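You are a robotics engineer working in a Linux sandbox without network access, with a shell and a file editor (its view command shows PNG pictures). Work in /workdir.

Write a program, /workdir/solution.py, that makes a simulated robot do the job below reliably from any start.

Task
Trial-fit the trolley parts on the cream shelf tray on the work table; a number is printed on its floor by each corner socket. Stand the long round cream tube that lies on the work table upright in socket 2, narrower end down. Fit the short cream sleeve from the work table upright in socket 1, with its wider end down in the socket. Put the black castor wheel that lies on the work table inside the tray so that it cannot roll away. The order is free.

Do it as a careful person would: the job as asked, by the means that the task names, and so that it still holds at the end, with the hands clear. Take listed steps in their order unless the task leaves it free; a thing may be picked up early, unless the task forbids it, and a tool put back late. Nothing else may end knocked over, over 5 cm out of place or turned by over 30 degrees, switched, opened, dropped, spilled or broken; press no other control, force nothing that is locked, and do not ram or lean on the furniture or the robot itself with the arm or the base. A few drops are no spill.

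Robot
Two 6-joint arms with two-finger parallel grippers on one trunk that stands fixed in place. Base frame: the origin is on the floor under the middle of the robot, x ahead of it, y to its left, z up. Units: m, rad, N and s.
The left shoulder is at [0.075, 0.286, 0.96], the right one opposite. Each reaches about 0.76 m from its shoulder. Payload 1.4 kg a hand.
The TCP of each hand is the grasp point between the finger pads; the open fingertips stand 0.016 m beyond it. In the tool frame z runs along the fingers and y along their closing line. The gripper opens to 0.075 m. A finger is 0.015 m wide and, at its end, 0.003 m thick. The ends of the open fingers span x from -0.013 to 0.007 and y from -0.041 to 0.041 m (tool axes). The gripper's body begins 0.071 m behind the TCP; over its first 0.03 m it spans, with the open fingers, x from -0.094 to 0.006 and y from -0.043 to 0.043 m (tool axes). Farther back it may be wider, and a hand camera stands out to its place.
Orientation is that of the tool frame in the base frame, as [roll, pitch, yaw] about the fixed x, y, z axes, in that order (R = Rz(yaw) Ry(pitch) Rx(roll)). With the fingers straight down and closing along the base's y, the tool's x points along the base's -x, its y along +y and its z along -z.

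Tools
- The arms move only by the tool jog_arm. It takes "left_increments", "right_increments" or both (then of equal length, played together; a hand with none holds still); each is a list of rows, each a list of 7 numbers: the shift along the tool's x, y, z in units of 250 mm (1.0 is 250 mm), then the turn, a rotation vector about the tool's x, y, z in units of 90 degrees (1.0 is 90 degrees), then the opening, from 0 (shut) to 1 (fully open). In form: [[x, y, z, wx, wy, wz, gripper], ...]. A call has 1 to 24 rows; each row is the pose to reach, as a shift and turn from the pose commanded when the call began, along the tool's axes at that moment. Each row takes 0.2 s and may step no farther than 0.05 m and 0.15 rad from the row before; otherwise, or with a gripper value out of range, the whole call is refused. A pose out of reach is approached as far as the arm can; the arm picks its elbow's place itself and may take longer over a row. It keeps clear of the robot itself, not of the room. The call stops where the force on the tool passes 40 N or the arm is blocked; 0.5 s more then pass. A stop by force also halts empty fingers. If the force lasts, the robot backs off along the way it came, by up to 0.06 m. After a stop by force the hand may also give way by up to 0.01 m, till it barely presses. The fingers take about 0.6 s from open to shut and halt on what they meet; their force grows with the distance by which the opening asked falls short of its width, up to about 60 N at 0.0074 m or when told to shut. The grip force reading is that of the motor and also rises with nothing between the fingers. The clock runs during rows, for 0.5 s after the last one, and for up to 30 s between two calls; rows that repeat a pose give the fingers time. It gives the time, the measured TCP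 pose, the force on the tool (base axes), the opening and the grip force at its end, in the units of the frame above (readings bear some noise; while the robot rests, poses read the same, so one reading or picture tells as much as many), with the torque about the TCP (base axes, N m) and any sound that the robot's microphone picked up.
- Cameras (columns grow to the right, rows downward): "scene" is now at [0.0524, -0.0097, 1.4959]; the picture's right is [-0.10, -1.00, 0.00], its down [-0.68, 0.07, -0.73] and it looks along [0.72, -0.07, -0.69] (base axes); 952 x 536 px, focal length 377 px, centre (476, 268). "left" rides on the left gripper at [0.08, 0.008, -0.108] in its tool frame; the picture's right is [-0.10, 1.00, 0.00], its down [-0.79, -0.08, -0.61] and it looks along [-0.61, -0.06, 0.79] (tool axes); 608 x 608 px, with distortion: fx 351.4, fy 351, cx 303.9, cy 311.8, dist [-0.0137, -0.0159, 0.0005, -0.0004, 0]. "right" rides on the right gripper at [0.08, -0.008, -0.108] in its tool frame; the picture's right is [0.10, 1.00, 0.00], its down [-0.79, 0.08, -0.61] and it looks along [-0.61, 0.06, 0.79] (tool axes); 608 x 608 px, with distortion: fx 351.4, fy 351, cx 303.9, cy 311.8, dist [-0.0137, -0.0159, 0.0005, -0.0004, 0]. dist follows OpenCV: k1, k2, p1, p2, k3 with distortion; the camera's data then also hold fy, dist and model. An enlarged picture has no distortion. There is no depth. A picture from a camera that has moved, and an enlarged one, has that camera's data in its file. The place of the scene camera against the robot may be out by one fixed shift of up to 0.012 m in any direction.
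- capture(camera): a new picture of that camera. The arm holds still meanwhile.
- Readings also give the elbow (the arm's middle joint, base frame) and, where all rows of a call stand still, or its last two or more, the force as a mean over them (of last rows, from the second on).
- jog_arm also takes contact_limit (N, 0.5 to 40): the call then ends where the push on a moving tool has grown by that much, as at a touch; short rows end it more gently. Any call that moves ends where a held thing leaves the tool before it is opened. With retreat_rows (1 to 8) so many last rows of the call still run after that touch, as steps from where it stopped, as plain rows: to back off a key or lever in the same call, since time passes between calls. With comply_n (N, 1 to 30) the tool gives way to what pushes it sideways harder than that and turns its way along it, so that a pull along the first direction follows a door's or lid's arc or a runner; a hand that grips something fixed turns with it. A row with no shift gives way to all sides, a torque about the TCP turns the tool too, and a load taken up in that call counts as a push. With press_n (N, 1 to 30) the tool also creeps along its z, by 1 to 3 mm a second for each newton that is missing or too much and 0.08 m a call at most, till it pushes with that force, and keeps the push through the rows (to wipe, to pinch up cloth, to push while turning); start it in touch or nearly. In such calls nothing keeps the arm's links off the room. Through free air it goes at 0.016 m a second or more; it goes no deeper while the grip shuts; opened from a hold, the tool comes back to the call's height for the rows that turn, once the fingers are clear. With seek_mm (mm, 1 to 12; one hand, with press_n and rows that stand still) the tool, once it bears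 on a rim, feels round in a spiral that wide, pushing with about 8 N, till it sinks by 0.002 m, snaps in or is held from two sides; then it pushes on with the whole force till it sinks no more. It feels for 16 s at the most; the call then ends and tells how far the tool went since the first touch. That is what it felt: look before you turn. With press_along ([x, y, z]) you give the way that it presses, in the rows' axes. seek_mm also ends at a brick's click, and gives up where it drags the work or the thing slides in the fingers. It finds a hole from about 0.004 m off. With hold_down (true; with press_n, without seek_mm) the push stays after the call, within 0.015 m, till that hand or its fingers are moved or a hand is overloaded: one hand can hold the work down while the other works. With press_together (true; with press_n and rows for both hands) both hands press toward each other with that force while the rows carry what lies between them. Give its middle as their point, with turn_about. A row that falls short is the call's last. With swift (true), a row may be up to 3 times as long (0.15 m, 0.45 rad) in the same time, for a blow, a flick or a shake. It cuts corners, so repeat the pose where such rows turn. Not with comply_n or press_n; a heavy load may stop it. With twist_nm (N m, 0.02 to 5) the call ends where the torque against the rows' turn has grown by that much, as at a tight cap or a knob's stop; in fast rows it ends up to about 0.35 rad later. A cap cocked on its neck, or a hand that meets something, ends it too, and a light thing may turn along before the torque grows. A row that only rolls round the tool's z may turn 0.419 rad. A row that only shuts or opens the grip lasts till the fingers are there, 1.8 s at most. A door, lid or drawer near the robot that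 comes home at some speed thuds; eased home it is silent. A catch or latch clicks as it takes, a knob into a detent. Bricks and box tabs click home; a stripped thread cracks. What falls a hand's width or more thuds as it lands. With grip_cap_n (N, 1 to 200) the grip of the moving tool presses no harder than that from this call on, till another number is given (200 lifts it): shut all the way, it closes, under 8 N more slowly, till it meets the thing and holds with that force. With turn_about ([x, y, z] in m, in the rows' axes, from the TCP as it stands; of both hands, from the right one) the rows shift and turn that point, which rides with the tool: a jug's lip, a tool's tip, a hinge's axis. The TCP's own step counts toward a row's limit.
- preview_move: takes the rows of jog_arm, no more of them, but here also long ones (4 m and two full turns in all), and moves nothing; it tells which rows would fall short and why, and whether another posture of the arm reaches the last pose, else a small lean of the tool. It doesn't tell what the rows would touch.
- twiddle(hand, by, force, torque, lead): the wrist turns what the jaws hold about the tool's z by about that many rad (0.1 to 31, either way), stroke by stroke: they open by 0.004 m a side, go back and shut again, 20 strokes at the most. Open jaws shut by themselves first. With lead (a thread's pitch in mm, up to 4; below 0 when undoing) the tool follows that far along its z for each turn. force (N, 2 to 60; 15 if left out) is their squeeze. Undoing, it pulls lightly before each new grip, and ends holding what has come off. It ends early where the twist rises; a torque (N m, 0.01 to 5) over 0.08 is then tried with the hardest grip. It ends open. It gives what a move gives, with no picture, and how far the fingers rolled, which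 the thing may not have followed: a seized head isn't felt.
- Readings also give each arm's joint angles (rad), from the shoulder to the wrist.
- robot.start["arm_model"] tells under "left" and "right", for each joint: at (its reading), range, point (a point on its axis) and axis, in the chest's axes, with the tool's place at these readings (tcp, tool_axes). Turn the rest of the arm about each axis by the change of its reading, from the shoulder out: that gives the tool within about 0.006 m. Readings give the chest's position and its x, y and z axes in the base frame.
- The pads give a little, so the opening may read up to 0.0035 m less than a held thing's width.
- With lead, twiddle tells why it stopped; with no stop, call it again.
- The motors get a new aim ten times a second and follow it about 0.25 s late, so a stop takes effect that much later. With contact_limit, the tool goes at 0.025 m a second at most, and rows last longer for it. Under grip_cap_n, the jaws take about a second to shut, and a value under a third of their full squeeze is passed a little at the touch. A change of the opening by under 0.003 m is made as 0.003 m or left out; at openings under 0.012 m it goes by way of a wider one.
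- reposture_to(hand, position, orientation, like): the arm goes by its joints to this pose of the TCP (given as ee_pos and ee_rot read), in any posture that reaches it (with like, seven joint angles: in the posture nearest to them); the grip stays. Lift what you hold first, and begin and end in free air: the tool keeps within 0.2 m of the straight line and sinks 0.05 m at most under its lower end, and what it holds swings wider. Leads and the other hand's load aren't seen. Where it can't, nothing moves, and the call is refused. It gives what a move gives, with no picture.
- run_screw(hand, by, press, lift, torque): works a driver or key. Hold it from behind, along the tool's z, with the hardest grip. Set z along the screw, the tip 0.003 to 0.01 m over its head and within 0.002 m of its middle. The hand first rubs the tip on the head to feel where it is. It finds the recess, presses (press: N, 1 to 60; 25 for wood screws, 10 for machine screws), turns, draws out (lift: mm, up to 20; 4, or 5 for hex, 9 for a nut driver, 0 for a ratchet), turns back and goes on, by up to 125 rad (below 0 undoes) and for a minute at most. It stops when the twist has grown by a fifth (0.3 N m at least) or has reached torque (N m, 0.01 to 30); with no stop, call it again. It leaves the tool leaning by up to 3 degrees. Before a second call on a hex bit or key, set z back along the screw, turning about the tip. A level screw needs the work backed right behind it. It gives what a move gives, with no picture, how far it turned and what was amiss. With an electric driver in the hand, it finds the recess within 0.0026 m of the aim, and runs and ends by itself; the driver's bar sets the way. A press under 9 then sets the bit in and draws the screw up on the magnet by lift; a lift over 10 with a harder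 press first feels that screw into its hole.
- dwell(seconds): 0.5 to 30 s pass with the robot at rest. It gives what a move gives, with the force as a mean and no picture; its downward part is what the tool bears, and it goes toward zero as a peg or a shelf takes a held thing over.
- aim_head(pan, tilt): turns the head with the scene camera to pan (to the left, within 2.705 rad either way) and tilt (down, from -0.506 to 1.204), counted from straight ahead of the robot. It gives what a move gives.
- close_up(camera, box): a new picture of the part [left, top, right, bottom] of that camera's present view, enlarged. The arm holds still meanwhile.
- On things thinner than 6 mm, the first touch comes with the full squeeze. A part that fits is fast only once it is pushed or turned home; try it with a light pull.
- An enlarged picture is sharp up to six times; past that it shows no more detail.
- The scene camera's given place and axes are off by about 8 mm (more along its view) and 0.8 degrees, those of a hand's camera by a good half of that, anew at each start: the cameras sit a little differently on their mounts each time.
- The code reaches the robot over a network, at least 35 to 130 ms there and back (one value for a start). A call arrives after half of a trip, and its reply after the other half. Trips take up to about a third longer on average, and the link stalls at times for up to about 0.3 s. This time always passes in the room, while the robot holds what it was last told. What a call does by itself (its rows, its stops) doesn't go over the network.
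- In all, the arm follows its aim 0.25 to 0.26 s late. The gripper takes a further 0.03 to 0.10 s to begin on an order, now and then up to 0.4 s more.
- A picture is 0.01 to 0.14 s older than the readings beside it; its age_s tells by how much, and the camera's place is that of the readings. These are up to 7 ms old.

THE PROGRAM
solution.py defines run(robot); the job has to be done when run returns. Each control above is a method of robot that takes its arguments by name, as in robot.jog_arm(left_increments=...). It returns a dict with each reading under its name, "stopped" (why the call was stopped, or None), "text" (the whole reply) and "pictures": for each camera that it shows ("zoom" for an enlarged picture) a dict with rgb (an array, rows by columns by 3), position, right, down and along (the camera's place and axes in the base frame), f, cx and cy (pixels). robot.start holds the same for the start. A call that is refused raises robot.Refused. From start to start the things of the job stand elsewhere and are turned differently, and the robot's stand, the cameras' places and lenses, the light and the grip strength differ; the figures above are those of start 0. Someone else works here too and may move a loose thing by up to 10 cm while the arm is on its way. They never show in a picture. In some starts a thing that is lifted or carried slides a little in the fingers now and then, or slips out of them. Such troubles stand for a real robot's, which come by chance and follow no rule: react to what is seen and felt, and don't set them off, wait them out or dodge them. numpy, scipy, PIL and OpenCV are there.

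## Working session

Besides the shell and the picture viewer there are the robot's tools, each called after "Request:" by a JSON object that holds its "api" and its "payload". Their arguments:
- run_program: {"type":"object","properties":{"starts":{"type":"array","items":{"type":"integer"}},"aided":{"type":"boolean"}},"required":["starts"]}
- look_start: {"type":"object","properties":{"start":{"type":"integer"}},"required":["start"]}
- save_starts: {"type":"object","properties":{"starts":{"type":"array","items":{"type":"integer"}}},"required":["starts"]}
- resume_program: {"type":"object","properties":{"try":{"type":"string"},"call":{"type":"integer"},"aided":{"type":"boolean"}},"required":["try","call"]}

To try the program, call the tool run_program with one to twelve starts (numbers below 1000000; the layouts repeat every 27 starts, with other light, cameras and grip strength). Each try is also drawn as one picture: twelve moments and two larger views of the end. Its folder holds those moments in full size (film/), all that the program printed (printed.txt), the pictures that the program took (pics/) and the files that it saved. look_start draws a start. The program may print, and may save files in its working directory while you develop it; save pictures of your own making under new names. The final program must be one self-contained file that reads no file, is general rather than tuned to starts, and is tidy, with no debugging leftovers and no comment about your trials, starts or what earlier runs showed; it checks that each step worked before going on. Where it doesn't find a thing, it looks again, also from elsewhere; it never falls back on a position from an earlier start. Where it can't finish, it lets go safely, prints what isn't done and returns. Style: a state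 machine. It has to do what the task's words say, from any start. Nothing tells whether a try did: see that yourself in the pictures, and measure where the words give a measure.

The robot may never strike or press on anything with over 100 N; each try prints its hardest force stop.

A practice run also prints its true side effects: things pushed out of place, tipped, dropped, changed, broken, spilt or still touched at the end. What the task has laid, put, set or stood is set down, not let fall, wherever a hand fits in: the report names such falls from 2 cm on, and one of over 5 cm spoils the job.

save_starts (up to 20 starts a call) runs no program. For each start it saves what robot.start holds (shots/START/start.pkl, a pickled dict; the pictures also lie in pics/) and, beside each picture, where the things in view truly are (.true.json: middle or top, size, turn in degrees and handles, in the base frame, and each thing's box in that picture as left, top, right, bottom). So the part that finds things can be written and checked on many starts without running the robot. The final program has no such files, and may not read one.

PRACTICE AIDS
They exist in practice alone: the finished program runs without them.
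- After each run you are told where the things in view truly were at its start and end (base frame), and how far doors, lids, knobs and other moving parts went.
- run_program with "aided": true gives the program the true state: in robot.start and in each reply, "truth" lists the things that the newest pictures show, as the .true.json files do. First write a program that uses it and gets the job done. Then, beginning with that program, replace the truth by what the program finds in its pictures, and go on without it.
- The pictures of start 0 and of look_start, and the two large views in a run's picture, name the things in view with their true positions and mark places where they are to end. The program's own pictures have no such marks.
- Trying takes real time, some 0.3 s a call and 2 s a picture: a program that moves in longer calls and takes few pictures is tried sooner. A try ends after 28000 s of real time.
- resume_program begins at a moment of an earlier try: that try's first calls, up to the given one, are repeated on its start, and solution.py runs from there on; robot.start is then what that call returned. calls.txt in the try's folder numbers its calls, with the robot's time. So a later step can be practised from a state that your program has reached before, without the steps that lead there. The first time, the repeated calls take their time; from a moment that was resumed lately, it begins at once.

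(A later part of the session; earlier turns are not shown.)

```bash
cd /workdir/dev; cat src/70_job.py
```

```text
# ---------------------------------------------------------------- the job

ORDER = (CASTOR, SLEEVE, POST)
HEAD_POSES = ((0.0, 0.92), (0.45, 1.05), (-0.45, 1.05), (0.0, 1.15))
SWINGS = (1.8, 0.9, 0.0)  # an arm rests at the first, and its camera searches from all
HOVER = 0.009  # a tube is lined up at this height over its socket
ENTRY_SHORT, ENTRY_LEANS = 0.002, (0.06, 0.04, 0.02, 0.0)
PUSHES = (22, 25, 28, 30)
MAX_ROUNDS = 36


class State(Enum):
    SURVEY = auto()
    SEARCH = auto()
    CHOOSE = auto()
    SLIDE_TRAY = auto()
    PICK = auto()
    CARRY_TO_SOCKET = auto()
    LINE_UP = auto()
    ENTER = auto()
    PUSH_HOME = auto()
    SET_DOWN = auto()
    RELEASE = auto()
    RECOVER = auto()
    FINISH = auto()
    END = auto()


class Job:
    """The state machine. Each state is a method that returns the next state."""

    def __init__(self, robot):
        self.robot = robot
        self.arms = [Arm(robot, linkage) for linkage in LINKAGES]
        self.surveyor = Surveyor(robot)
        self.arm = self.scene = self.move = self.socket = self.troubled = None
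        self.tray_home = None  # where the tray stood before the robot shifted it
        self.expected = {}  # where each part was last seen or put
        self.placed = set()  # the parts that were set down at their goals or pushed home
        self.failed_grasps = []
        self.attempts = dict.fromkeys(ORDER, 0)
        self.rounds = self.entries = self.slides_back = 0

    def run(self):
        state = State.SURVEY
        while state is not State.END:
            log("==", state.name)  #DBG
            try:
                state = getattr(self, state.name.lower())()
            except (Trouble, self.robot.Refused) as trouble:
                print(f"{state.name.lower()}: {trouble}")
                log("TROUBLE", trouble)  #DBG
                self.troubled = state
                self.rounds += 1
                state = State.RECOVER if self.rounds < MAX_ROUNDS + 6 or self.arm.held else State.FINISH

    def obstacles(self, shape=None):
        if not self.scene:
            return [Body(Tray(), np.array([0.6, 0.0, RIM]), np.eye(3))]
        return [self.scene.tray] + [body for key, body in self.expected.items() if key is not shape]

    def is_at_goal(self, shape):
        part = self.scene.parts.get(shape)
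        if not part:
            return False
        if shape is CASTOR:
            return Tray().outline(self.scene.tray.local(part.origin)) < -0.02 and part.origin[2] < FLOOR + 0.04
        off = part.origin - self.scene.socket(SOCKET_NUMBER[shape]).origin
        return norm(off[:2]) < 0.012 and off[2] < -0.006 and part.lean < 0.2

    def is_done(self, shape):
        return shape in self.placed and self.is_at_goal(shape)

    def swing(self, arm, swing):
        self.arm, perch = arm, arm.linkage.perch(swing)
        if norm(arm.reading.origin - perch.origin) > 0.05:
            arm.travel(perch, self.obstacles())

    def survey(self):
        """Swing the arms aside and find everything, from further head poses if need be."""
        self.rounds += 1
        for arm in self.arms:
            self.swing(arm, SWINGS[0])
        last = self.scene and replace(self.scene, parts=self.expected)
        found, scene = {}, None
        for pan, tilt in HEAD_POSES:
            scene = self.surveyor.survey(pan, tilt, last) or scene
            found = {**scene.parts, **found} if scene else found
            if len(found) == len(ORDER):
                break
        if not scene:
            return State.FINISH
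        if not last:
            self.tray_home = scene.tray
        elif norm(scene.tray.origin - last.tray.origin) > 0.04:
            self.tray_home = self.tray_home.inside(last.tray).carried_by(scene.tray)  # someone else moved it
        self.scene = replace(scene, parts=found)
        self.expected = {**{shape: last.with_tray_at(scene.tray).parts[shape] for shape in self.placed}, **found}
        report(self)  #DBG
        return State.CHOOSE if len(found) == len(ORDER) else State.SEARCH

    def search(self):
        """Look from elsewhere, with the hands' cameras, for what the head didn't find."""
        for arm in self.arms:
            arm.skew = np.eye(3)
        for swing, arm in itertools.product(SWINGS, self.arms):
            if len(self.scene.parts) < len(ORDER):
                with contextlib.suppress(Trouble):
                    self.swing(arm, swing)
                    self.scene.parts = self.surveyor.search(arm, self.scene)
                    self.expected.update(self.scene.parts)
                self.swing(arm, SWINGS[0])
        report(self)  #DBG
        return State.CHOOSE

    def choose(self):
        """Take the next part that can be moved. The tray is slid into reach where need be, and back in the end."""
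        planner = Planner(self.scene, self.failed_grasps)
        waiting = [shape for shape in ORDER if shape in self.scene.parts and not self.is_done(shape)]
        waiting.sort(key=lambda shape: self.attempts[shape] // 6)
        for shape in waiting if self.rounds < MAX_ROUNDS else []:
            tubes = [shape] + [other for other in waiting if other not in (shape, CASTOR)]
            slide = shape is not CASTOR and not planner.in_reach(shape) and planner.slide_into_reach(tubes)
            self.move, state = (slide, State.SLIDE_TRAY) if slide else (planner.next_move(shape), State.PICK)
            if self.move:
                self.arm = self.arms[self.move.arm]
                self.attempts[shape] += 1
                log("move", shape.name, state.name, self.arm.name, GRASPS[shape][self.move.grasp].round(2), mm(self.move.target.origin), deg(self.move.part.turn_to(self.move.target)), self.move.fits)  #DBG
                return state
        tray, home = self.scene.tray, self.tray_home
        if self.slides_back < 3 and (norm(tray.origin - home.origin) > 0.03 or norm(tray.turn_to(home)) > 0.2):
            self.slides_back += 1
            targets = [tray.toward(home, share) for share in (1, 0.7, 0.4)]
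            moves = (planner.slide_to(target) for target in targets if planner.can_slide(target, 0.005))
            self.move = next(filter(None, moves), None)
            if self.move:
                self.arm = self.arms[self.move.arm]
                return State.SLIDE_TRAY
        return State.FINISH

    def slide_tray(self):
        """Pinch a wall of the tray squarely and slide it over the table."""
        arm, tray = self.arm, self.scene.tray
        pinch = self.move.hold_at_part.carried_by(tray)
        log("slide", arm.name, mm(self.move.target.origin - tray.origin), deg(tray.turn_to(self.move.target)), "at", mm(pinch.origin))  #DBG
        self.failed_grasps.append(pinch)
        arm.opening, arm.skew = TRAY_GAP, np.eye(3)
        arm.travel(pinch.moved(0.06 * UP), self.obstacles())
        arm.settle(pinch.moved(0.035 * UP))
        outward = unit(pinch.rotation[:, 1] * FLAT)
        outward *= np.sign(outward @ (pinch.origin - tray.origin))
        wall = arm.sight_wall(Body(Wall(), pinch.origin, np.column_stack([UP, outward, np.cross(UP, outward)])))
        log("  wall", wall and (round(wall.quality, 2), mm(wall.origin - pinch.origin)), "skew", deg(turn_vector(arm.skew)))  #DBG
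        if not wall:
            raise Trouble("the tray's wall isn't where it was seen")
        pinch = pinch.moved((wall.origin - pinch.origin) @ outward * outward)
        arm.settle(pinch)
        arm.set_opening(0.0)
        log("  pinched", arm.width, mm(arm.tool.origin - pinch.origin))  #DBG
        if not 0.01 < arm.width < 0.026:
            raise Trouble("the fingers missed the tray's wall")
        goal = arm.tool.inside(tray).carried_by(self.move.target)
        self.scene = self.scene.with_tray_at(self.move.target)
        self.expected.update(self.scene.parts)
        arm.drag(goal)
        log("  left", mm(goal.origin - arm.tool.origin), deg(arm.tool.turn_to(goal)), arm.readings[arm.name + "_contact_force"])  #DBG
        if norm(goal.origin - arm.tool.origin) < 0.015:
            self.failed_grasps.pop()
        arm.set_opening(TRAY_GAP)
        arm.shift(0.06 * UP)
        return State.SURVEY

    def approach(self, grasp):
        """Close in on the part under the hand's camera. Returns how far it lies from where the survey had it."""
        arm, shape, tray = self.arm, self.move.part.shape, self.scene.tray
        surveyed, error, reach = self.scene.parts[shape], np.zeros(3), 0.04
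        arm.travel(grasp.moved(-APPROACH * grasp.axis), self.obstacles())
        for standoff in (APPROACH, 0.035, 0.0):
            within = 0.003 + 0.1 * standoff
            for attempt in range(3):
                if standoff < APPROACH or attempt:
                    arm.settle(grasp.moved(error - standoff * grasp.axis), within)
                part = arm.sight(arm.look(), surveyed.moved(error), reach, [tray.moved(error)])
                if not part or norm(part.origin - surveyed.origin) > 0.05:
                    raise Trouble(f"the {shape.name} isn't where it was seen")
                shift = part.origin - surveyed.origin - error
                if shape is POST and not shows_foot(part):
                    shift -= (shift @ surveyed.axis) * surveyed.axis
                error, reach = error + shift, 0.015
                off = norm(grasp.origin + error - standoff * grasp.axis - arm.tool.origin)
                log("  off", standoff, mm(grasp.moved(error - standoff * grasp.axis).inside(arm.tool).origin), deg(arm.tool.turn_to(grasp)))  #DBG
                if off < within * (1 + attempt / 2):
                    break
        if off > 0.008:
            raise Trouble(f"the hand doesn't get to the {shape.name}")
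        return error

    def pick(self):
        """Grip the part and lift it, unless it stands in its socket and only needs the push."""
        arm, shape = self.arm, self.move.part.shape
        arm.opening = self.move.gap
        grasp = self.move.hold_at_part.carried_by(self.move.part)
        self.placed.discard(shape)
        self.failed_grasps.append(grasp)
        balls = hand_balls(arm.opening)
        lowest = (grasp.world(balls[:, :3])[:, 2] - balls[:, 3]).min()
        error = self.approach(grasp.moved(max(ground_under(self.scene.tray, grasp.origin) + 0.004 - lowest, 0) * UP))
        before = self.move.part.moved(error).inside(arm.tool)
        arm.set_opening(0.0)
        if not 2 * shape.radius - 0.011 < arm.width < 2 * shape.radius + 0.007:
            raise Trouble(f"the fingers missed the {shape.name}")
        middle, squared = before.world(self.move.hold_at_part.origin), turn_onto(before.axis, before.axis * [1, 0, 1])
        arm.held = before.moved(-middle * [0, 1, 0], squared, middle)  # the fingers centre it and turn it square
        arm.height_error = error[2]
        self.expected.pop(shape)
        if shape is not CASTOR and self.is_at_goal(shape):
            self.socket = self.scene.socket(SOCKET_NUMBER[shape]).moved(error)
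            return State.PUSH_HOME
        arm.lift(LIFT)
        self.failed_grasps.pop()
        if shape is not CASTOR and arm.check_held(arm.look()) and arm.barely_holds():
            print(f"pick: the {shape.name} has slid to the fingertips")
            self.move = self.move.undone()
        return State.CARRY_TO_SOCKET if self.move.fits else State.SET_DOWN

    def over_socket(self, height, back=0.0):
        tool = self.arm.pose_for(seated(self.arm.held.shape, self.socket, -height), self.move.hold_at_target)
        return tool.moved(-back * unit(tool.axis * FLAT))

    def foot_from_socket(self):
        return self.arm.held.carried_by(self.arm.tool).origin - self.socket.origin

    def is_in_socket(self):
        foot = self.foot_from_socket()
        return foot[2] < -0.005 and norm(foot[:2]) < 0.015

    def outward(self):
        return unit((self.socket.origin - self.arm.linkage.base) * FLAT)

    def entry_pose(self, height):
        """The tube leans away from the shoulder with its foot a little short, since a push slides the foot outward."""
        outward, foot = self.outward(), self.socket.origin + height * UP
        tools = [self.over_socket(height).moved(-ENTRY_SHORT * outward, turn_by(lean * np.cross(UP, outward)), foot)
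                 for lean in ENTRY_LEANS]
        return next((tool for tool in tools if self.arm.slack(tool.moved(0.03 * UP)) > LEAST_SLACK), tools[-1])

    def measure(self, reach):
        """See the tube and its socket in one picture."""
        arm, view = self.arm, self.arm.look()
        shape = arm.held.shape
        close = arm.look_closely(view, self.socket.origin + HOVER / 2 * UP) if reach < 0.02 else None
        if not arm.check_held(view, [self.socket], close):
            raise Trouble(f"the {shape.name} can't be made out in the fingers")
        socket = arm.sight(view, self.socket, reach, close=close) or close and arm.sight(view, self.socket, 0.04)
        if not socket or norm(socket.origin - self.scene.socket(SOCKET_NUMBER[shape]).origin) > 0.05:
            raise Trouble("the socket isn't where it was seen")
        self.socket = socket
        log("  miss rtz", mm(np.array([self.outward(), np.cross(UP, self.outward()), UP]) @ self.foot_from_socket()), deg(np.cross(UP, arm.held.carried_by(arm.tool).axis)), "skew", deg(turn_vector(arm.skew)), arm.readings[arm.name + "_contact_force"])  #DBG

    def carry_to_socket(self):
        """Bring the tube upright before its socket and find that with the hand's camera."""
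        arm, shape = self.arm, self.arm.held.shape
        self.socket, self.entries = self.scene.socket(SOCKET_NUMBER[shape]), 0
        self.check_hold()
        spots = [self.over_socket(height, back) for height in (0.032, 0.042) for back in (0, 0.025, 0.05)]
        log("  spots", [(round(arm.share_in_view(self.socket, tool)), round(1000 * arm.slack(tool.moved(0.018 * UP)))) for tool in spots])  #DBG
        spot = max(spots, key=lambda tool: (min(arm.slack(tool.moved(0.018 * UP)), LEAST_SLACK),
                                            arm.share_in_view(self.socket, tool)))
        arm.travel(spot.moved(0.018 * UP), self.obstacles(shape))
        arm.settle(spot, 0.006)
        self.measure(0.04)
        return State.LINE_UP

    def check_hold(self):
        """The tube may have slid in the fingers, so that the hand couldn't take it all the way in."""
        arm, shape = self.arm, self.arm.held.shape
        socket = self.scene.socket(SOCKET_NUMBER[shape])
        tool = arm.pose_for(seated(shape, socket), self.move.hold_at_target)
        room = hand_room(tool.origin, tool.rotation, arm.width, self.obstacles(shape))
        log("  hold", mm([arm.slack(tool), room]), mm(tool.origin - socket.origin))  #DBG
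        if arm.slack(tool) < 0.008 or room < -0.003 or tool.origin[2] > RIM + 0.06 or arm.barely_holds():
            raise Trouble(f"the {shape.name} doesn't sit right in the fingers")

    def line_up(self):
        """Come down over the socket again and again, until the tube ends up where it is meant to."""
        for attempt in range(8):
            self.arm.come_down(self.entry_pose(HOVER if attempt else 2 * HOVER))
            self.measure(0.012)
            miss = self.foot_from_socket() + ENTRY_SHORT * self.outward()
            along, across = miss @ self.outward(), miss @ np.cross(UP, self.outward())
            if attempt and max(abs(across), abs(along) / 3) < 0.0005 + 0.00015 * attempt and miss[2] > 0.002:
                break
        self.check_hold()
        return State.ENTER

    def enter(self):
        """Lower the tube into the socket and set it upright there; if it stays on the rim, line it up anew."""
        arm = self.arm
        arm.come_down(self.entry_pose(HOVER), HOVER + SNUG_DEPTH + 0.002)
        log("  entered rtz", mm(np.array([self.outward(), np.cross(UP, self.outward()), UP]) @ self.foot_from_socket()), true_depth(arm.held.shape), arm.readings[arm.name + "_contact_force"])  #DBG
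        if not self.is_in_socket():
            arm.lower(self.foot_from_socket()[2] + SNUG_DEPTH, 0.005)
            log("  entered rtz", mm(np.array([self.outward(), np.cross(UP, self.outward()), UP]) @ self.foot_from_socket()), true_depth(arm.held.shape), arm.readings[arm.name + "_contact_force"])  #DBG
        if self.is_in_socket():
            arm.glide(self.over_socket(-SNUG_DEPTH - 0.002), 0.003)
            log("  upright rtz", mm(np.array([self.outward(), np.cross(UP, self.outward()), UP]) @ self.foot_from_socket()), true_depth(arm.held.shape), arm.readings[arm.name + "_contact_force"])  #DBG
            return State.PUSH_HOME
        self.entries += 1
        if self.entries > 5:
            raise Trouble(f"the {arm.held.shape.name} doesn't go into its socket")
        arm.lift(0.03)
        return State.LINE_UP

    def push_home(self):
        """Push the tube down, harder each time, until it is seen at the bottom of the socket."""
        arm, shape, before = self.arm, self.arm.held.shape, 0.0
        arm.depth_in(self.socket)  #DBG
        for force in PUSHES:
            was = arm.tool  #DBG
            with contextlib.suppress(Blocked):
                arm.press(force)
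            log("  pushed", force, mm(arm.tool.origin - was.origin), deg(turn_vector(arm.tool.rotation @ was.rotation.T)), arm.readings[arm.name + "_contact_force"])  #DBG
            depth = arm.depth_in(self.socket) or -self.foot_from_socket()[2] - 0.001
            if depth > SOCKET_DEPTH - 0.0005 or SOCKET_DEPTH - 0.0015 < depth < before + 0.0003:
                break
            before = depth
        else:
            print(f"The {shape.name} is {depth * 1000:.0f} mm deep in its socket and goes no further.")
        self.placed.add(shape)
        return State.RELEASE

    def set_down(self):
        """Lower the part until the ground has taken it."""
        arm, shape = self.arm, self.arm.held.shape
        target = self.move.target.moved(arm.height_error * UP)
        arm.travel(arm.pose_for(target, self.move.hold_at_target).moved(LIFT * UP), self.obstacles(shape))
        if shape is not CASTOR:
            arm.check_held(arm.look())
        down = arm.pose_for(target, self.move.hold_at_target)
        arm.come_down(down.moved(0.015 * UP))
        log("  above", mm(arm.tool.origin - down.origin), arm.readings[arm.name + "_contact_force"])  #DBG
        lag = arm.lower(arm.tool.origin[2] - down.origin[2] + 0.007, 0.012)
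        arm.shift(lag * UP)
        log("  down", mm(arm.tool.origin - down.origin), arm.readings[arm.name + "_contact_force"])  #DBG
        if shape is CASTOR:
            self.placed.add(shape)
        return State.RELEASE

    def release(self):
        arm = self.arm
        shape, arm.held = arm.held.shape, None
        self.expected[shape] = self.move.target
        arm.look()  #DBG
        log("  release", shape.name, true_of(shape))  #DBG
        arm.set_opening(grasp_gap(shape))
        arm.look()  #DBG
        log("  released", true_of(shape))  #DBG
        arm.shift(-APPROACH * arm.tool.axis)
        return State.SURVEY

    def recover(self):
        """Set down what is still held, or leave it in its socket; else open the hand and take it out of the way."""
        arm = self.arm
        if not arm.held:
            arm.skew = np.eye(3)
            arm.set_opening(max(arm.opening, 0.06))
            if arm.tool.origin[2] < RIM + 0.08:
                ways_out = [arm.tool.moved(0.05 * (UP - share * arm.tool.axis)) for share in (1, 0.5, 0)]
                with contextlib.suppress(Trouble):
                    arm.glide(max(ways_out, key=lambda tool: min(arm.slack(tool), LEAST_SLACK)))
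            return State.SURVEY
        if self.troubled in (State.ENTER, State.PUSH_HOME) and self.is_in_socket():
            return State.RELEASE
        if self.troubled in (State.SET_DOWN, State.RECOVER):
            with contextlib.suppress(Blocked, self.robot.Refused):
                arm.lower(arm.tool.origin[2] - TABLE, 0.025)
            return State.RELEASE
        arm.lift(0.05)
        self.move = Planner(self.scene).put_aside(self.move) or self.move.undone()
        return State.SET_DOWN

    def finish(self):
        if not self.scene:
            print("Not done: the tray wasn't found.")
            return State.END
        undone = [shape.name for shape in ORDER if not self.is_done(shape)]
        print(f"Not done: {', '.join(undone)}." if undone else "All three parts are in place.")
        return State.END


def run(robot):
    Job(robot).run()
```

```bash
cd /workdir/dev; cat src/00_head.py src/10_shapes.py
```

```text
"""Trial-fit the trolley parts on the shelf tray.

The head camera surveys the table before every step. The step is planned from that survey, and the
camera on the working hand guides each grasp and each fit. All things are found by fitting the
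outlines of their shapes to edges in the pictures.
"""
import contextlib
import functools
import itertools
from dataclasses import dataclass, field, replace
from enum import Enum, auto

import cv2
import numpy as np
from scipy.optimize import least_squares
from scipy.spatial.transform import Rotation

TABLE = 0.76
FLOOR = TABLE + 0.011
RIM = TABLE + 0.045
SOCKET_DEPTH = 0.02
SNUG_DEPTH = 0.016  # a tube slides in this far; the rest takes a firm push
UP = np.array([0.0, 0.0, 1.0])
FLAT = np.array([1.0, 1.0, 0.0])


def norm(v):
    return np.linalg.norm(v, axis=-1)


def unit(v):
    return v / np.maximum(norm(v), 1e-12)[..., None]


def turn_by(vector):
    vector = np.asarray(vector, float)
    return Rotation.from_rotvec(vector.reshape(-1, 3)).as_matrix().reshape(*vector.shape, 3)


def turn_about(axis, angle):
    """Rotation about the x (0), y (1) or z (2) axis; `angle` may be an array."""
    return turn_by(np.multiply.outer(angle, np.eye(3)[axis]))


def turn_vector(rotation):
    return Rotation.from_matrix(rotation).as_rotvec()


def angle_between(a, b):
    return np.arctan2(norm(np.cross(a, b)), a @ b)


def turn_onto(a, b):
    """The smallest rotation that takes direction a to direction b."""
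    return turn_by(unit(np.cross(a, b) + np.cross(a, [6e-10, 8e-10, 0.0])) * angle_between(a, b))


def leaning(heading, lean):
    """A frame whose z leans from the vertical toward `heading`, with its x pointing downhill."""
    return turn_about(2, heading) @ turn_about(1, lean)


def circle(count):
    return np.arange(count) * 2 * np.pi / count


# ---------------------------------------------------------------- shapes of the things

def slab_distance(a, b):
    """Signed distance to a region bounded in two ways, from the signed distances to each bound."""
    return np.hypot(np.maximum(a, 0), np.maximum(b, 0)) + np.minimum(np.maximum(a, b), 0)


def ring_edges(radius, height, polarity, count=36):
    """Points, tangents and polarity on a circle; polarity 1 means darker inside, seen from above."""
    angle = circle(count)
    c, s, zero = np.cos(angle), np.sin(angle), np.zeros(count)
    return np.stack([radius * c, radius * s, zero + height], 1), np.stack([-s, c, zero], 1), zero + polarity


def line_edges(start, end, polarity=0):
    way = np.subtract(end, start)
    count = int(np.clip(norm(way) / 0.0015, 6, 110))
    along = (np.arange(count)[:, None] + 0.5) / count
    return start + along * way, np.tile(unit(way), (count, 1)), np.full(count, polarity)


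def side_edges(radius, low, high, eye):
    """The two outlines of a cylinder about z."""
    spread = np.arccos(min(radius / max(np.hypot(eye[0], eye[1]), 1e-6), 1.0))
    sides = [np.arctan2(eye[1], eye[0]) + s * spread for s in (-1, 1)]
    feet = [np.array([radius * np.cos(a), radius * np.sin(a), 0.0]) for a in sides]
    return [line_edges(foot + (low + 0.0012) * UP, foot + (high - 0.0012) * UP) for foot in feet]


def gather(pieces):
    groups = np.concatenate([np.full(len(piece[0]), i) for i, piece in enumerate(pieces)])
    return (*(np.concatenate(column) for column in zip(*pieces)), groups)


class Shape:
    bulge = 0.0  # how far pieces that the shape leaves out may stand out of it
    faint = 0.04  # the least contrast of its edges
    play = 0.0  # how far its edges may be from where the shape has them

    def distance(self, p):
        """Signed distance from its surface; a shape that is only an outline hides nothing."""
        return np.ones(p.shape[:-1])


class Round(Shape):
    """A stack of cylinders (radius, from, to) about z, with circles (radius, height, polarity) that show as edges."""

    def __init__(self, name, barrels, rings=()):
        self.name, self.barrels, self.rings = name, barrels, rings
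        self.length = barrels[-1][2]
        self.radius = max(barrel[0] for barrel in barrels)
        low, high = barrels[0][1] + self.radius, self.length - self.radius
        self.spine = np.linspace(low, max(low, high), 2 + int(self.length / 0.025))[:, None] * UP
        self.skin = np.vstack([ring_edges(radius, height, 0, 16)[0] for radius, low, high in barrels
                               for height in np.linspace(low, high, 2 + int((high - low) / 0.008))])

    def distance(self, p):
        r = np.hypot(p[..., 0], p[..., 1])
        return np.min([slab_distance(r - radius, np.abs(p[..., 2] - (low + high) / 2) - (high - low) / 2)
                       for radius, low, high in self.barrels], 0)

    def edges(self, eye):
        pieces = []
        for radius, height, polarity in self.rings:
            edge_on = polarity and abs(eye[2] - height) < 0.25 * norm(eye[:2])
            pieces.append(ring_edges(radius, height, polarity * np.sign(eye[2] - height), 0 if edge_on else 36))
        for barrel in self.barrels:
            pieces += side_edges(*barrel, eye)
        return gather(pieces)


class Wheel(Round):
    """A black twin wheel about its middle, with a white ring on each face. Its hood and stem are left out."""
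    bulge, faint, play = 0.02, 0.15, 0.001

    def edges(self, eye):
        near = np.sign(eye[2])
        pieces = [ring_edges(self.radius, -near * 0.016, near), *side_edges(self.radius, -0.018, 0.018, eye)]
        if abs(eye[2]) > self.length + 0.15 * norm(eye[:2]):
            pieces += [ring_edges(0.0222, near * 0.0213, -near), ring_edges(0.0155, near * 0.0213, near)]
        else:
            pieces += [ring_edges(self.radius, near * self.length, 0)]
        return gather(pieces)


POST = Round("long tube", ((0.0156, 0, 0.02), (0.0175, 0.02, 0.34)),
             ((0.0156, 0, 0), (0.0138, 0, 1), (0.0175, 0.02, 0), (0.0175, 0.34, 0)))
SLEEVE = Round("short sleeve", ((0.0156, 0.0005, 0.0335), (0.0129, 0.0335, 0.0535)),
               ((0.0156, 0.0005, 0), (0.0156, 0.0335, 0), (0.0129, 0.0535, 0), (0.0117, 0.0535, 1)))
CASTOR = Wheel("castor wheel", ((0.0252, -0.021, 0.021),))
POST_FOOT = (1, 2)  # the groups of edges at the long tube's bore and where it narrows
SOCKET_NUMBER = {SLEEVE: 1, POST: 2}


class Tray(Shape):
    """The tray about the middle of its rim, or about one socket, whose edges alone are then used."""
    CORNERS = np.array([[-0.165, -0.25, 0], [0.165, -0.25, 0], [0.165, 0.25, 0], [-0.165, 0.25, 0]])
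    WALLS = np.linspace(CORNERS, np.roll(CORNERS, 1, 0), 10, endpoint=False).reshape(-1, 3)
    BORE, MOUTH, CHAMFER, BOSS, WALL = 0.0162, 0.0171, 0.0012, 0.021, 0.0083

    def __init__(self, corner=None):
        self.corners = range(4) if corner is None else [corner]
        self.about = np.zeros(3) if corner is None else self.CORNERS[corner]

    def outline(self, p):
        """Level distance from the line through the four sockets, negative inside."""
        beyond = np.abs(p + self.about) - self.CORNERS[2]
        return slab_distance(beyond[..., 0], beyond[..., 1])

    def distance(self, p):
        r = norm((np.abs(p + self.about) - self.CORNERS[2])[..., :2])
        z, outline = p[..., 2], self.outline(p)
        wall = np.hypot(outline - self.WALL, np.maximum(z + self.WALL + 0.001, 0)) - self.WALL
        boss = slab_distance(r - self.BOSS + 0.001, z + 0.001) - 0.001
        solid = np.minimum(np.minimum(wall, boss), slab_distance(outline, z - FLOOR + RIM))
        bore = np.maximum(r - self.BORE - np.maximum(z + self.CHAMFER, 0), -SOCKET_DEPTH - z)
        return np.maximum(solid, -bore)

    def edges(self, eye):
        pieces = []
        for place in self.CORNERS[self.corners] - self.about:
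            own = [ring_edges(self.MOUTH, 0, 1, 48), ring_edges(self.BORE, -self.CHAMFER, 1, 48),
                   ring_edges(0.0207, -0.0004, 0), *side_edges(self.BOSS, -0.03, -0.001, eye - place)]
            pieces += [(points + place, *rest) for points, *rest in own]
        return gather(pieces)


class Wall(Shape):
    """A stretch of the tray's wall along z, by its outer edge, with the darker table on the side of y."""

    def edges(self, eye):
        return gather([line_edges((0, Tray.WALL, -0.07), (0, Tray.WALL, 0.07), -1)])


class Fingers(Shape):
    """The two fingers in the tool frame, `gap` apart."""
    OUTLINE = np.array([[-46.2, 0.7, -40.0], [-18.7, 0.7, 2.0], [-5.0, 0.7, 16.9], [6.0, 0.7, 15.6],
                        [6.0, 3.1, 15.0], [6.0, 8.0, -12.0], [6.0, 23.0, -48.0]]) / 1000

    def __init__(self, gap):
        self.outlines = [(self.OUTLINE + [0, gap / 2, 0]) * [1, side, 1] for side in (-1, 1)]

    def edges(self, eye):
        return gather([line_edges(a, b, polarity) for outline, polarity in zip(self.outlines, (1, -1))
                       for a, b in zip(outline, outline[1:])])


@dataclass
class Body:
    """A shape at a place; `support` tells for each group of its edges how well the pictures showed it."""
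    shape: object
    origin: np.ndarray
    rotation: np.ndarray
    support: dict = field(default_factory=dict)

    @property
    def axis(self):
        return self.rotation[:, 2]

    @property
    def quality(self):
        return float(np.mean(list(self.support.values()))) if self.support else 0.0

    @property
    def lean(self):
        return angle_between(self.axis, UP)

    @property
    def heading(self):
        return np.arctan2(self.axis[1], self.axis[0])

    def local(self, points):
        return (points - self.origin) @ self.rotation

    def world(self, points):
        return points @ self.rotation.T + self.origin

    def distance(self, points):
        return self.shape.distance(self.local(points))

    def moved(self, shift, turn=np.eye(3), about=None):
        about = self.origin if about is None else about
        return Body(self.shape, about + turn @ (self.origin - about) + shift, turn @ self.rotation, self.support)

    def inside(self, frame):
        """This body as seen from the frame of another."""
        return Body(self.shape, frame.local(self.origin), frame.rotation.T @ self.rotation, self.support)

    def carried_by(self, frame):
        """The reverse of `inside`."""
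        return Body(self.shape, frame.world(self.origin), frame.rotation @ self.rotation, self.support)

    def turn_to(self, other):
        return turn_vector(other.rotation @ self.rotation.T)

    def toward(self, other, share):
        return self.moved(share * (other.origin - self.origin), turn_by(share * self.turn_to(other)))


def pose(origin, rotation):
    return Body(None, np.array(origin, float), rotation)


def socket_of(tray, corner):
    return Body(Tray(corner), tray.world(Tray.CORNERS[corner]), tray.rotation)


def seated(shape, socket, depth=SOCKET_DEPTH):
    return Body(shape, socket.origin - depth * UP, np.eye(3))


def ground_under(tray, points):
    return np.where(tray.shape.outline(tray.local(points)) < 0, FLOOR, TABLE)


def rest_height(shape, lean):
    """Height of a part's origin over the ground that it rests on, with its axis leaning by `lean`."""
    return max(radius * np.sin(lean) - height * np.cos(lean) for radius, *ends in shape.barrels for height in ends)
```

```bash
cd /workdir/dev; cat src/20_vision.py
```

```text
# ---------------------------------------------------------------- pictures and edge fitting

RAY_STEPS = np.geomspace(0.0006, 0.1, 22)
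WINDOWS = (0.003, 0.002, 0.0012, 0.0008, 0.0005)  # how far edges are sought in each round of a fit
FINE_WINDOWS = (0.001, 0.0006, 0.0004, 0.0003, 0.0002)
SEEN, SURE = 0.52, 0.68  # qualities from which a fit counts, and from which no better one is sought


class View:
    """One picture with the camera's geometry."""

    def __init__(self, picture):
        self.rgb = np.asarray(picture["rgb"])[..., :3].astype(np.float32)
        u, _, vt = np.linalg.svd(np.array([picture[k] for k in ("right", "down", "along")], float))
        self.axes = u @ vt
        self.eye = np.array(picture["position"], float)
        self.focal = np.array([picture["f"], picture.get("fy", picture["f"])], float)
        self.centre = np.array([picture["cx"], picture["cy"]], float) - 0.5
        self.dist = np.array(picture.get("dist", np.zeros(5)), float)
        self.size = np.array(self.rgb.shape[1::-1])
        self.cache = {}

    def shift_frame(self, old, new):
        """Move the camera as it goes along with a frame from one place to another."""
        self.eye = new.world(old.local(self.eye))
        self.axes = self.axes @ old.rotation @ new.rotation.T
        return self

    @property
    def camera(self):
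        return pose(self.eye, self.axes.T)

    def project(self, points):
        local = (np.asarray(points) - self.eye) @ self.axes.T
        flat = local[..., :2] / np.maximum(local[..., 2:], 1e-3)
        x, y = flat[..., 0], flat[..., 1]
        r2 = np.minimum(x * x + y * y, 2.0)
        k1, k2, p1, p2, k3 = self.dist
        gain = 1 + r2 * (k1 + r2 * (k2 + r2 * k3))
        bent = np.stack([x * gain + 2 * p1 * x * y + p2 * (r2 + 2 * x * x),
                         y * gain + 2 * p2 * x * y + p1 * (r2 + 2 * y * y)], -1)
        return bent * self.focal + self.centre

    def ray(self, pixel):
        """Direction through a pixel, scaled to unit depth."""
        flat = (np.asarray(pixel, float) - self.centre) / self.focal
        r2 = np.sum(flat * flat, -1, keepdims=True)
        flat = flat / (1 + r2 * (self.dist[0] + r2 * self.dist[1]))
        return flat @ self.axes[:2] + self.axes[2]

    def on_level(self, pixel, height):
        ray = self.ray(pixel)
        return self.eye + ray * ((height - self.eye[2]) / np.minimum(ray[..., 2:], -1e-3))

    def depth(self, point):
        return (point - self.eye) @ self.axes[2]

    def pixels_per_metre(self, point):
        return self.focal[0] / max(self.depth(point), 0.03)

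    def shows(self, points):
        pixels = self.project(points)
        return np.all((pixels >= 3) & (pixels < self.size - 3), -1) & (self.depth(points) > 0.02)

    def tones(self, blur):
        """Brightness and two colour differences, smoothed."""
        key = ("tones", round(blur, 1))
        if key not in self.cache:
            mix = np.array([[0.33, 0.5, 0.17], [0.8, 0.0, -0.8], [0.6, -0.6, 0.0]], np.float32)
            self.cache[key] = cv2.GaussianBlur(self.rgb @ mix.T, (0, 0), key[1])
        return self.cache[key]

    def edge_maps(self, step):
        """For 16 directions, how clearly an edge runs across them, on a grid of `step` pixels."""
        key = ("edges", step)
        if key not in self.cache:
            tones = self.tones(0.6 * step + 0.3)[::step, ::step]
            level = tones[..., :1] + 25
            gx = cv2.Sobel(tones, cv2.CV_32F, 1, 0, scale=0.125) / level
            gy = cv2.Sobel(tones, cv2.CV_32F, 0, 1, scale=0.125) / level
            whole = np.sqrt((gx * gx + gy * gy).sum(-1)) + 0.015
            plain, rising = [], []
            for angle in np.arange(16) * np.pi / 8:
                across = gx * np.float32(np.cos(angle)) + gy * np.float32(np.sin(angle))
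                size = np.sqrt((across * across).sum(-1))
                ahead, behind = (cv2.warpAffine(size, np.array([[1, 0, s * np.cos(angle)], [0, 1, s * np.sin(angle)]]),
                                                size.shape[::-1], borderMode=cv2.BORDER_REPLICATE) for s in (-2.5, 2.5))
                clear = np.maximum(size - 0.8 * np.minimum(ahead, behind), 0) / whole * (size / whole)
                plain.append(clear)
                rising.append(clear * (across[..., 0] > 0))
            self.cache[key] = plain, rising
        return self.cache[key]


class HandView(View):
    """A picture from a hand's camera in the tool frame; the gripper hides what lies behind it."""
    BODY = np.array(list(itertools.product((-0.094, 0.007), (-0.075, 0.075), (-0.06, -0.09))))

    def __init__(self, picture, camera, gap):
        super().__init__(picture)
        self.eye, self.axes, self.gap = camera.origin, camera.rotation.T, gap
        fingers = [np.vstack([outline, outline[[0, -1]] - 0.025 * UP]) for outline in Fingers(gap).outlines]
        self.behind_fingers, self.behind_body = self.cover(fingers), self.cover([self.BODY])

    def cover(self, solids):
        mask = np.zeros(self.rgb.shape[:2], np.uint8)
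        for corners in solids:
            hull = cv2.convexHull(self.project(corners).astype(np.int32))
            cv2.fillConvexPoly(mask, hull, 1)
            cv2.polylines(mask, [hull], True, 1, int(0.003 * self.pixels_per_metre(np.zeros(3))))
        return mask > 0

    def shows(self, points):
        u, v = np.clip(self.project(points), 0, self.size - 1).astype(int).T
        aside = np.abs(points[:, 1]) > self.gap / 2 - 0.003
        return super().shows(points) & ~self.behind_body[v, u] & ~(self.behind_fingers[v, u] & aside)


def sample(image, pixels):
    pixels = pixels.astype(np.float32)
    return cv2.remap(image, pixels[..., 0], pixels[..., 1], cv2.INTER_LINEAR, borderMode=cv2.BORDER_REPLICATE)


def visible_edges(view, body, blockers=()):
    """Edge points of a body that the camera can see: place, pixel, normal, polarity and group."""
    eye = body.local(view.eye)
    points, tangents, polarity, group = body.shape.edges(eye)
    points, tangents = body.world(points), tangents @ body.rotation.T
    pixels = view.project(points)
    along = view.project(points + 1e-4 * tangents) - pixels
    length = np.linalg.norm(along, axis=1)
    keep = view.shows(points) & (length > 0.15e-4 * view.pixels_per_metre(body.origin))
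    rays = points[:, None] + unit(view.eye - points)[:, None] * RAY_STEPS[:, None]
    keep &= body.distance(rays).min(1) > -2e-4
    for other in blockers:
        keep &= other.distance(rays).min(1) > 1e-3
    normals = np.stack([-along[:, 1], along[:, 0]], 1) / np.maximum(length, 1e-9)[:, None]
    return points[keep], pixels[keep], normals[keep], polarity[keep], group[keep]


def match(view, guesses, reach, blockers=(), grain=0.0015, level=False):
    """Slide the outline of each guess over the picture by up to `reach` metres; best first.

    A guess keeps its distance from the camera, or with `level` its height.
    """
    scale = view.pixels_per_metre(guesses[0].origin)
    step = int(np.clip(round(scale * grain), 1, 4))
    n = int(np.ceil(reach * scale / step))
    maps = [[cv2.copyMakeBorder(m, n, n + 1, n, n + 1, cv2.BORDER_CONSTANT, value=0.15) for m in kind]
            for kind in view.edge_maps(step)]
    offsets = np.arange(-n, n + 1) / n
    pull = 0.04 * (offsets[:, None] ** 2 + offsets ** 2).astype(np.float32)
    found = []
    for guess in guesses:
        points, pixels, normals, polarity, group = visible_edges(view, guess, blockers)
        if len(points) < 12:
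            continue
        turn = np.arctan2(normals[:, 1], normals[:, 0]) + np.pi * (polarity < 0)
        bins = np.round(turn * 8 / np.pi).astype(int) % 16
        weights = 1 / np.sqrt(np.bincount(group)[group] + 4.0)
        total = np.zeros_like(pull)
        for (u, v), b, signed, w in zip(np.round(pixels / step).astype(int), bins, polarity != 0, weights):
            cv2.scaleAdd(maps[int(signed)][b][v:v + 2 * n + 1, u:u + 2 * n + 1], w, total, total)
        total = total / weights.sum() - pull
        v, u = np.unravel_index(total.argmax(), total.shape)
        middle = points.mean(0)
        pixel = view.project(middle) + step * np.array([u - n, v - n])
        there = view.on_level(pixel, middle[2]) if level else view.eye + view.ray(pixel) * view.depth(middle)
        found.append((float(total[v, u]), guess.moved(there - middle)))
    return [body for _, body in sorted(found, key=lambda item: -item[0])]


def find_edges(view, pixels, normals, polarity, window):
    """Offset along each normal to the likeliest edge within `window` pixels, and its contrast."""
    blur = float(np.clip(window / 5, 0.7, 3.0))
    offsets = np.linspace(-1.3 * window - 1, 1.3 * window + 1, 41)
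    spacing = offsets[1] - offsets[0]
    line = pixels[:, None] + normals[:, None] * offsets[:, None]
    tangent = normals[:, None, ::-1] * [1, -1]
    profile = sum(sample(view.tones(blur), line + t * tangent) for t in (-2.4, -1.2, 0, 1.2, 2.4)) / 5
    slope = np.gradient(profile, spacing, axis=1)
    size = np.linalg.norm(slope, axis=2)
    size = np.where(polarity[:, None] * slope[..., 0] < 0, 0.2 * size, size)
    peak = (size[:, 1:-1] >= size[:, :-2]) & (size[:, 1:-1] > size[:, 2:])
    rating = peak * size[:, 1:-1] * np.exp(-(offsets[1:-1] / window) ** 2)
    rows, best = np.arange(len(pixels)), rating.argmax(1) + 1
    before, at, after = (size[rows, best + d] for d in (-1, 0, 1))
    offset = offsets[best] + spacing * np.clip(0.5 * (before - after) / np.minimum(before - 2 * at + after, -1e-6), -1, 1)
    contrast = (rating.max(1) > 0) * (at - 0.7 * np.quantile(size, 0.25, axis=1))
    return offset, contrast * 2.5 * np.hypot(blur, 0.7) / (profile[rows, best, 0] + 25)


def fit(views, body, shift_sd, turn_sd, blockers=(), windows=WINDOWS):
    """Move a body until its edges lie on those in the pictures. Sets its `support` per edge group."""
    prior = 1 / np.concatenate([np.broadcast_to(shift_sd, 3), np.broadcast_to(turn_sd, 3)]) ** 2
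    body, travelled = replace(body, support={}), np.zeros(6)
    for window in windows:
        rows = []
        for view in views:
            points, pixels, normals, polarity, group = visible_edges(view, body, blockers)
            if len(points) == 0:
                continue
            wide = max(max(window, 2 * body.shape.play) * view.pixels_per_metre(points.mean(0)), 1.5)
            offset, contrast = find_edges(view, pixels, normals, polarity, wide)
            slide = np.stack([np.sum((view.project(points + 1e-5 * e) - pixels) * normals, 1) for e in np.eye(3)], 1) / 1e-5
            jacobian = np.hstack([slide, np.cross(points - body.origin, slide)])
            rows.append((jacobian / wide, offset / wide, contrast, group))
        if not rows:
            break
        jacobian, offset, contrast, group = (np.concatenate(column) for column in zip(*rows))
        trust = contrast ** 2 / (contrast ** 2 + 1.5 * body.shape.faint ** 2)
        change = np.zeros(6)
        for width in (1.0, 0.6, 0.35, 0.25):
            miss = offset - jacobian @ change
            weight = trust / (1 + (miss / width) ** 2) / 0.7 ** 2
            change = np.linalg.solve(jacobian.T @ (jacobian * weight[:, None]) + np.diag(prior),
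                                     jacobian.T @ (weight * offset) - prior * travelled)
        travelled += change
        body = body.moved(change[:3], turn_by(change[3:]))
        hit = np.clip(contrast / body.shape.faint, 0, 1) ** 2 * np.exp(-((offset - jacobian @ change) / 0.5) ** 2)
        hit *= min(len(hit) / 60, 1)
        body.support = {int(g): float(hit[group == g].mean()) for g in np.unique(group) if (group == g).sum() >= 4}
    return body


def sharpened(views, body, blockers):
    """A found body fitted more finely to an enlarged picture."""
    return replace(fit(views, body, 0.003, 0.03, blockers, FINE_WINDOWS), support=body.support)


def shows_foot(tube):
    return max(tube.support.get(group, 0) for group in POST_FOOT) > 0.4


def with_foot_fitted(view, tube, blockers):
    """The long tube's plain sides fit anywhere along it, so it is slid until its narrow end fits too, if that is in view."""
    slid = [fit([view], tube.moved(by * tube.axis), 0.01, 0.06, blockers) for by in np.arange(-11, 12) * 0.004]
    return max([tube, *filter(shows_foot, slid)], key=lambda body: (body.quality - 0.4) * len(body.support))


def best_of(bodies, least=0.0):
    return max((body for body in bodies if body and body.quality > least), key=lambda body: body.quality, default=None)


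def locate(views, guesses, reach, shift_sd, turn_sd, blockers=(), tries=4, grain=0.0015, level=False):
    """Match the guesses in the first picture and fit them to all: the likeliest `tries`, then on until one is sure."""
    best = None
    for count, body in enumerate(match(views[0], guesses, reach, blockers, grain, level), 1):
        best = best_of([best, fit(views, body, shift_sd, turn_sd, blockers)])
        if count >= tries and best and best.quality > SURE:
            break
    return best
```

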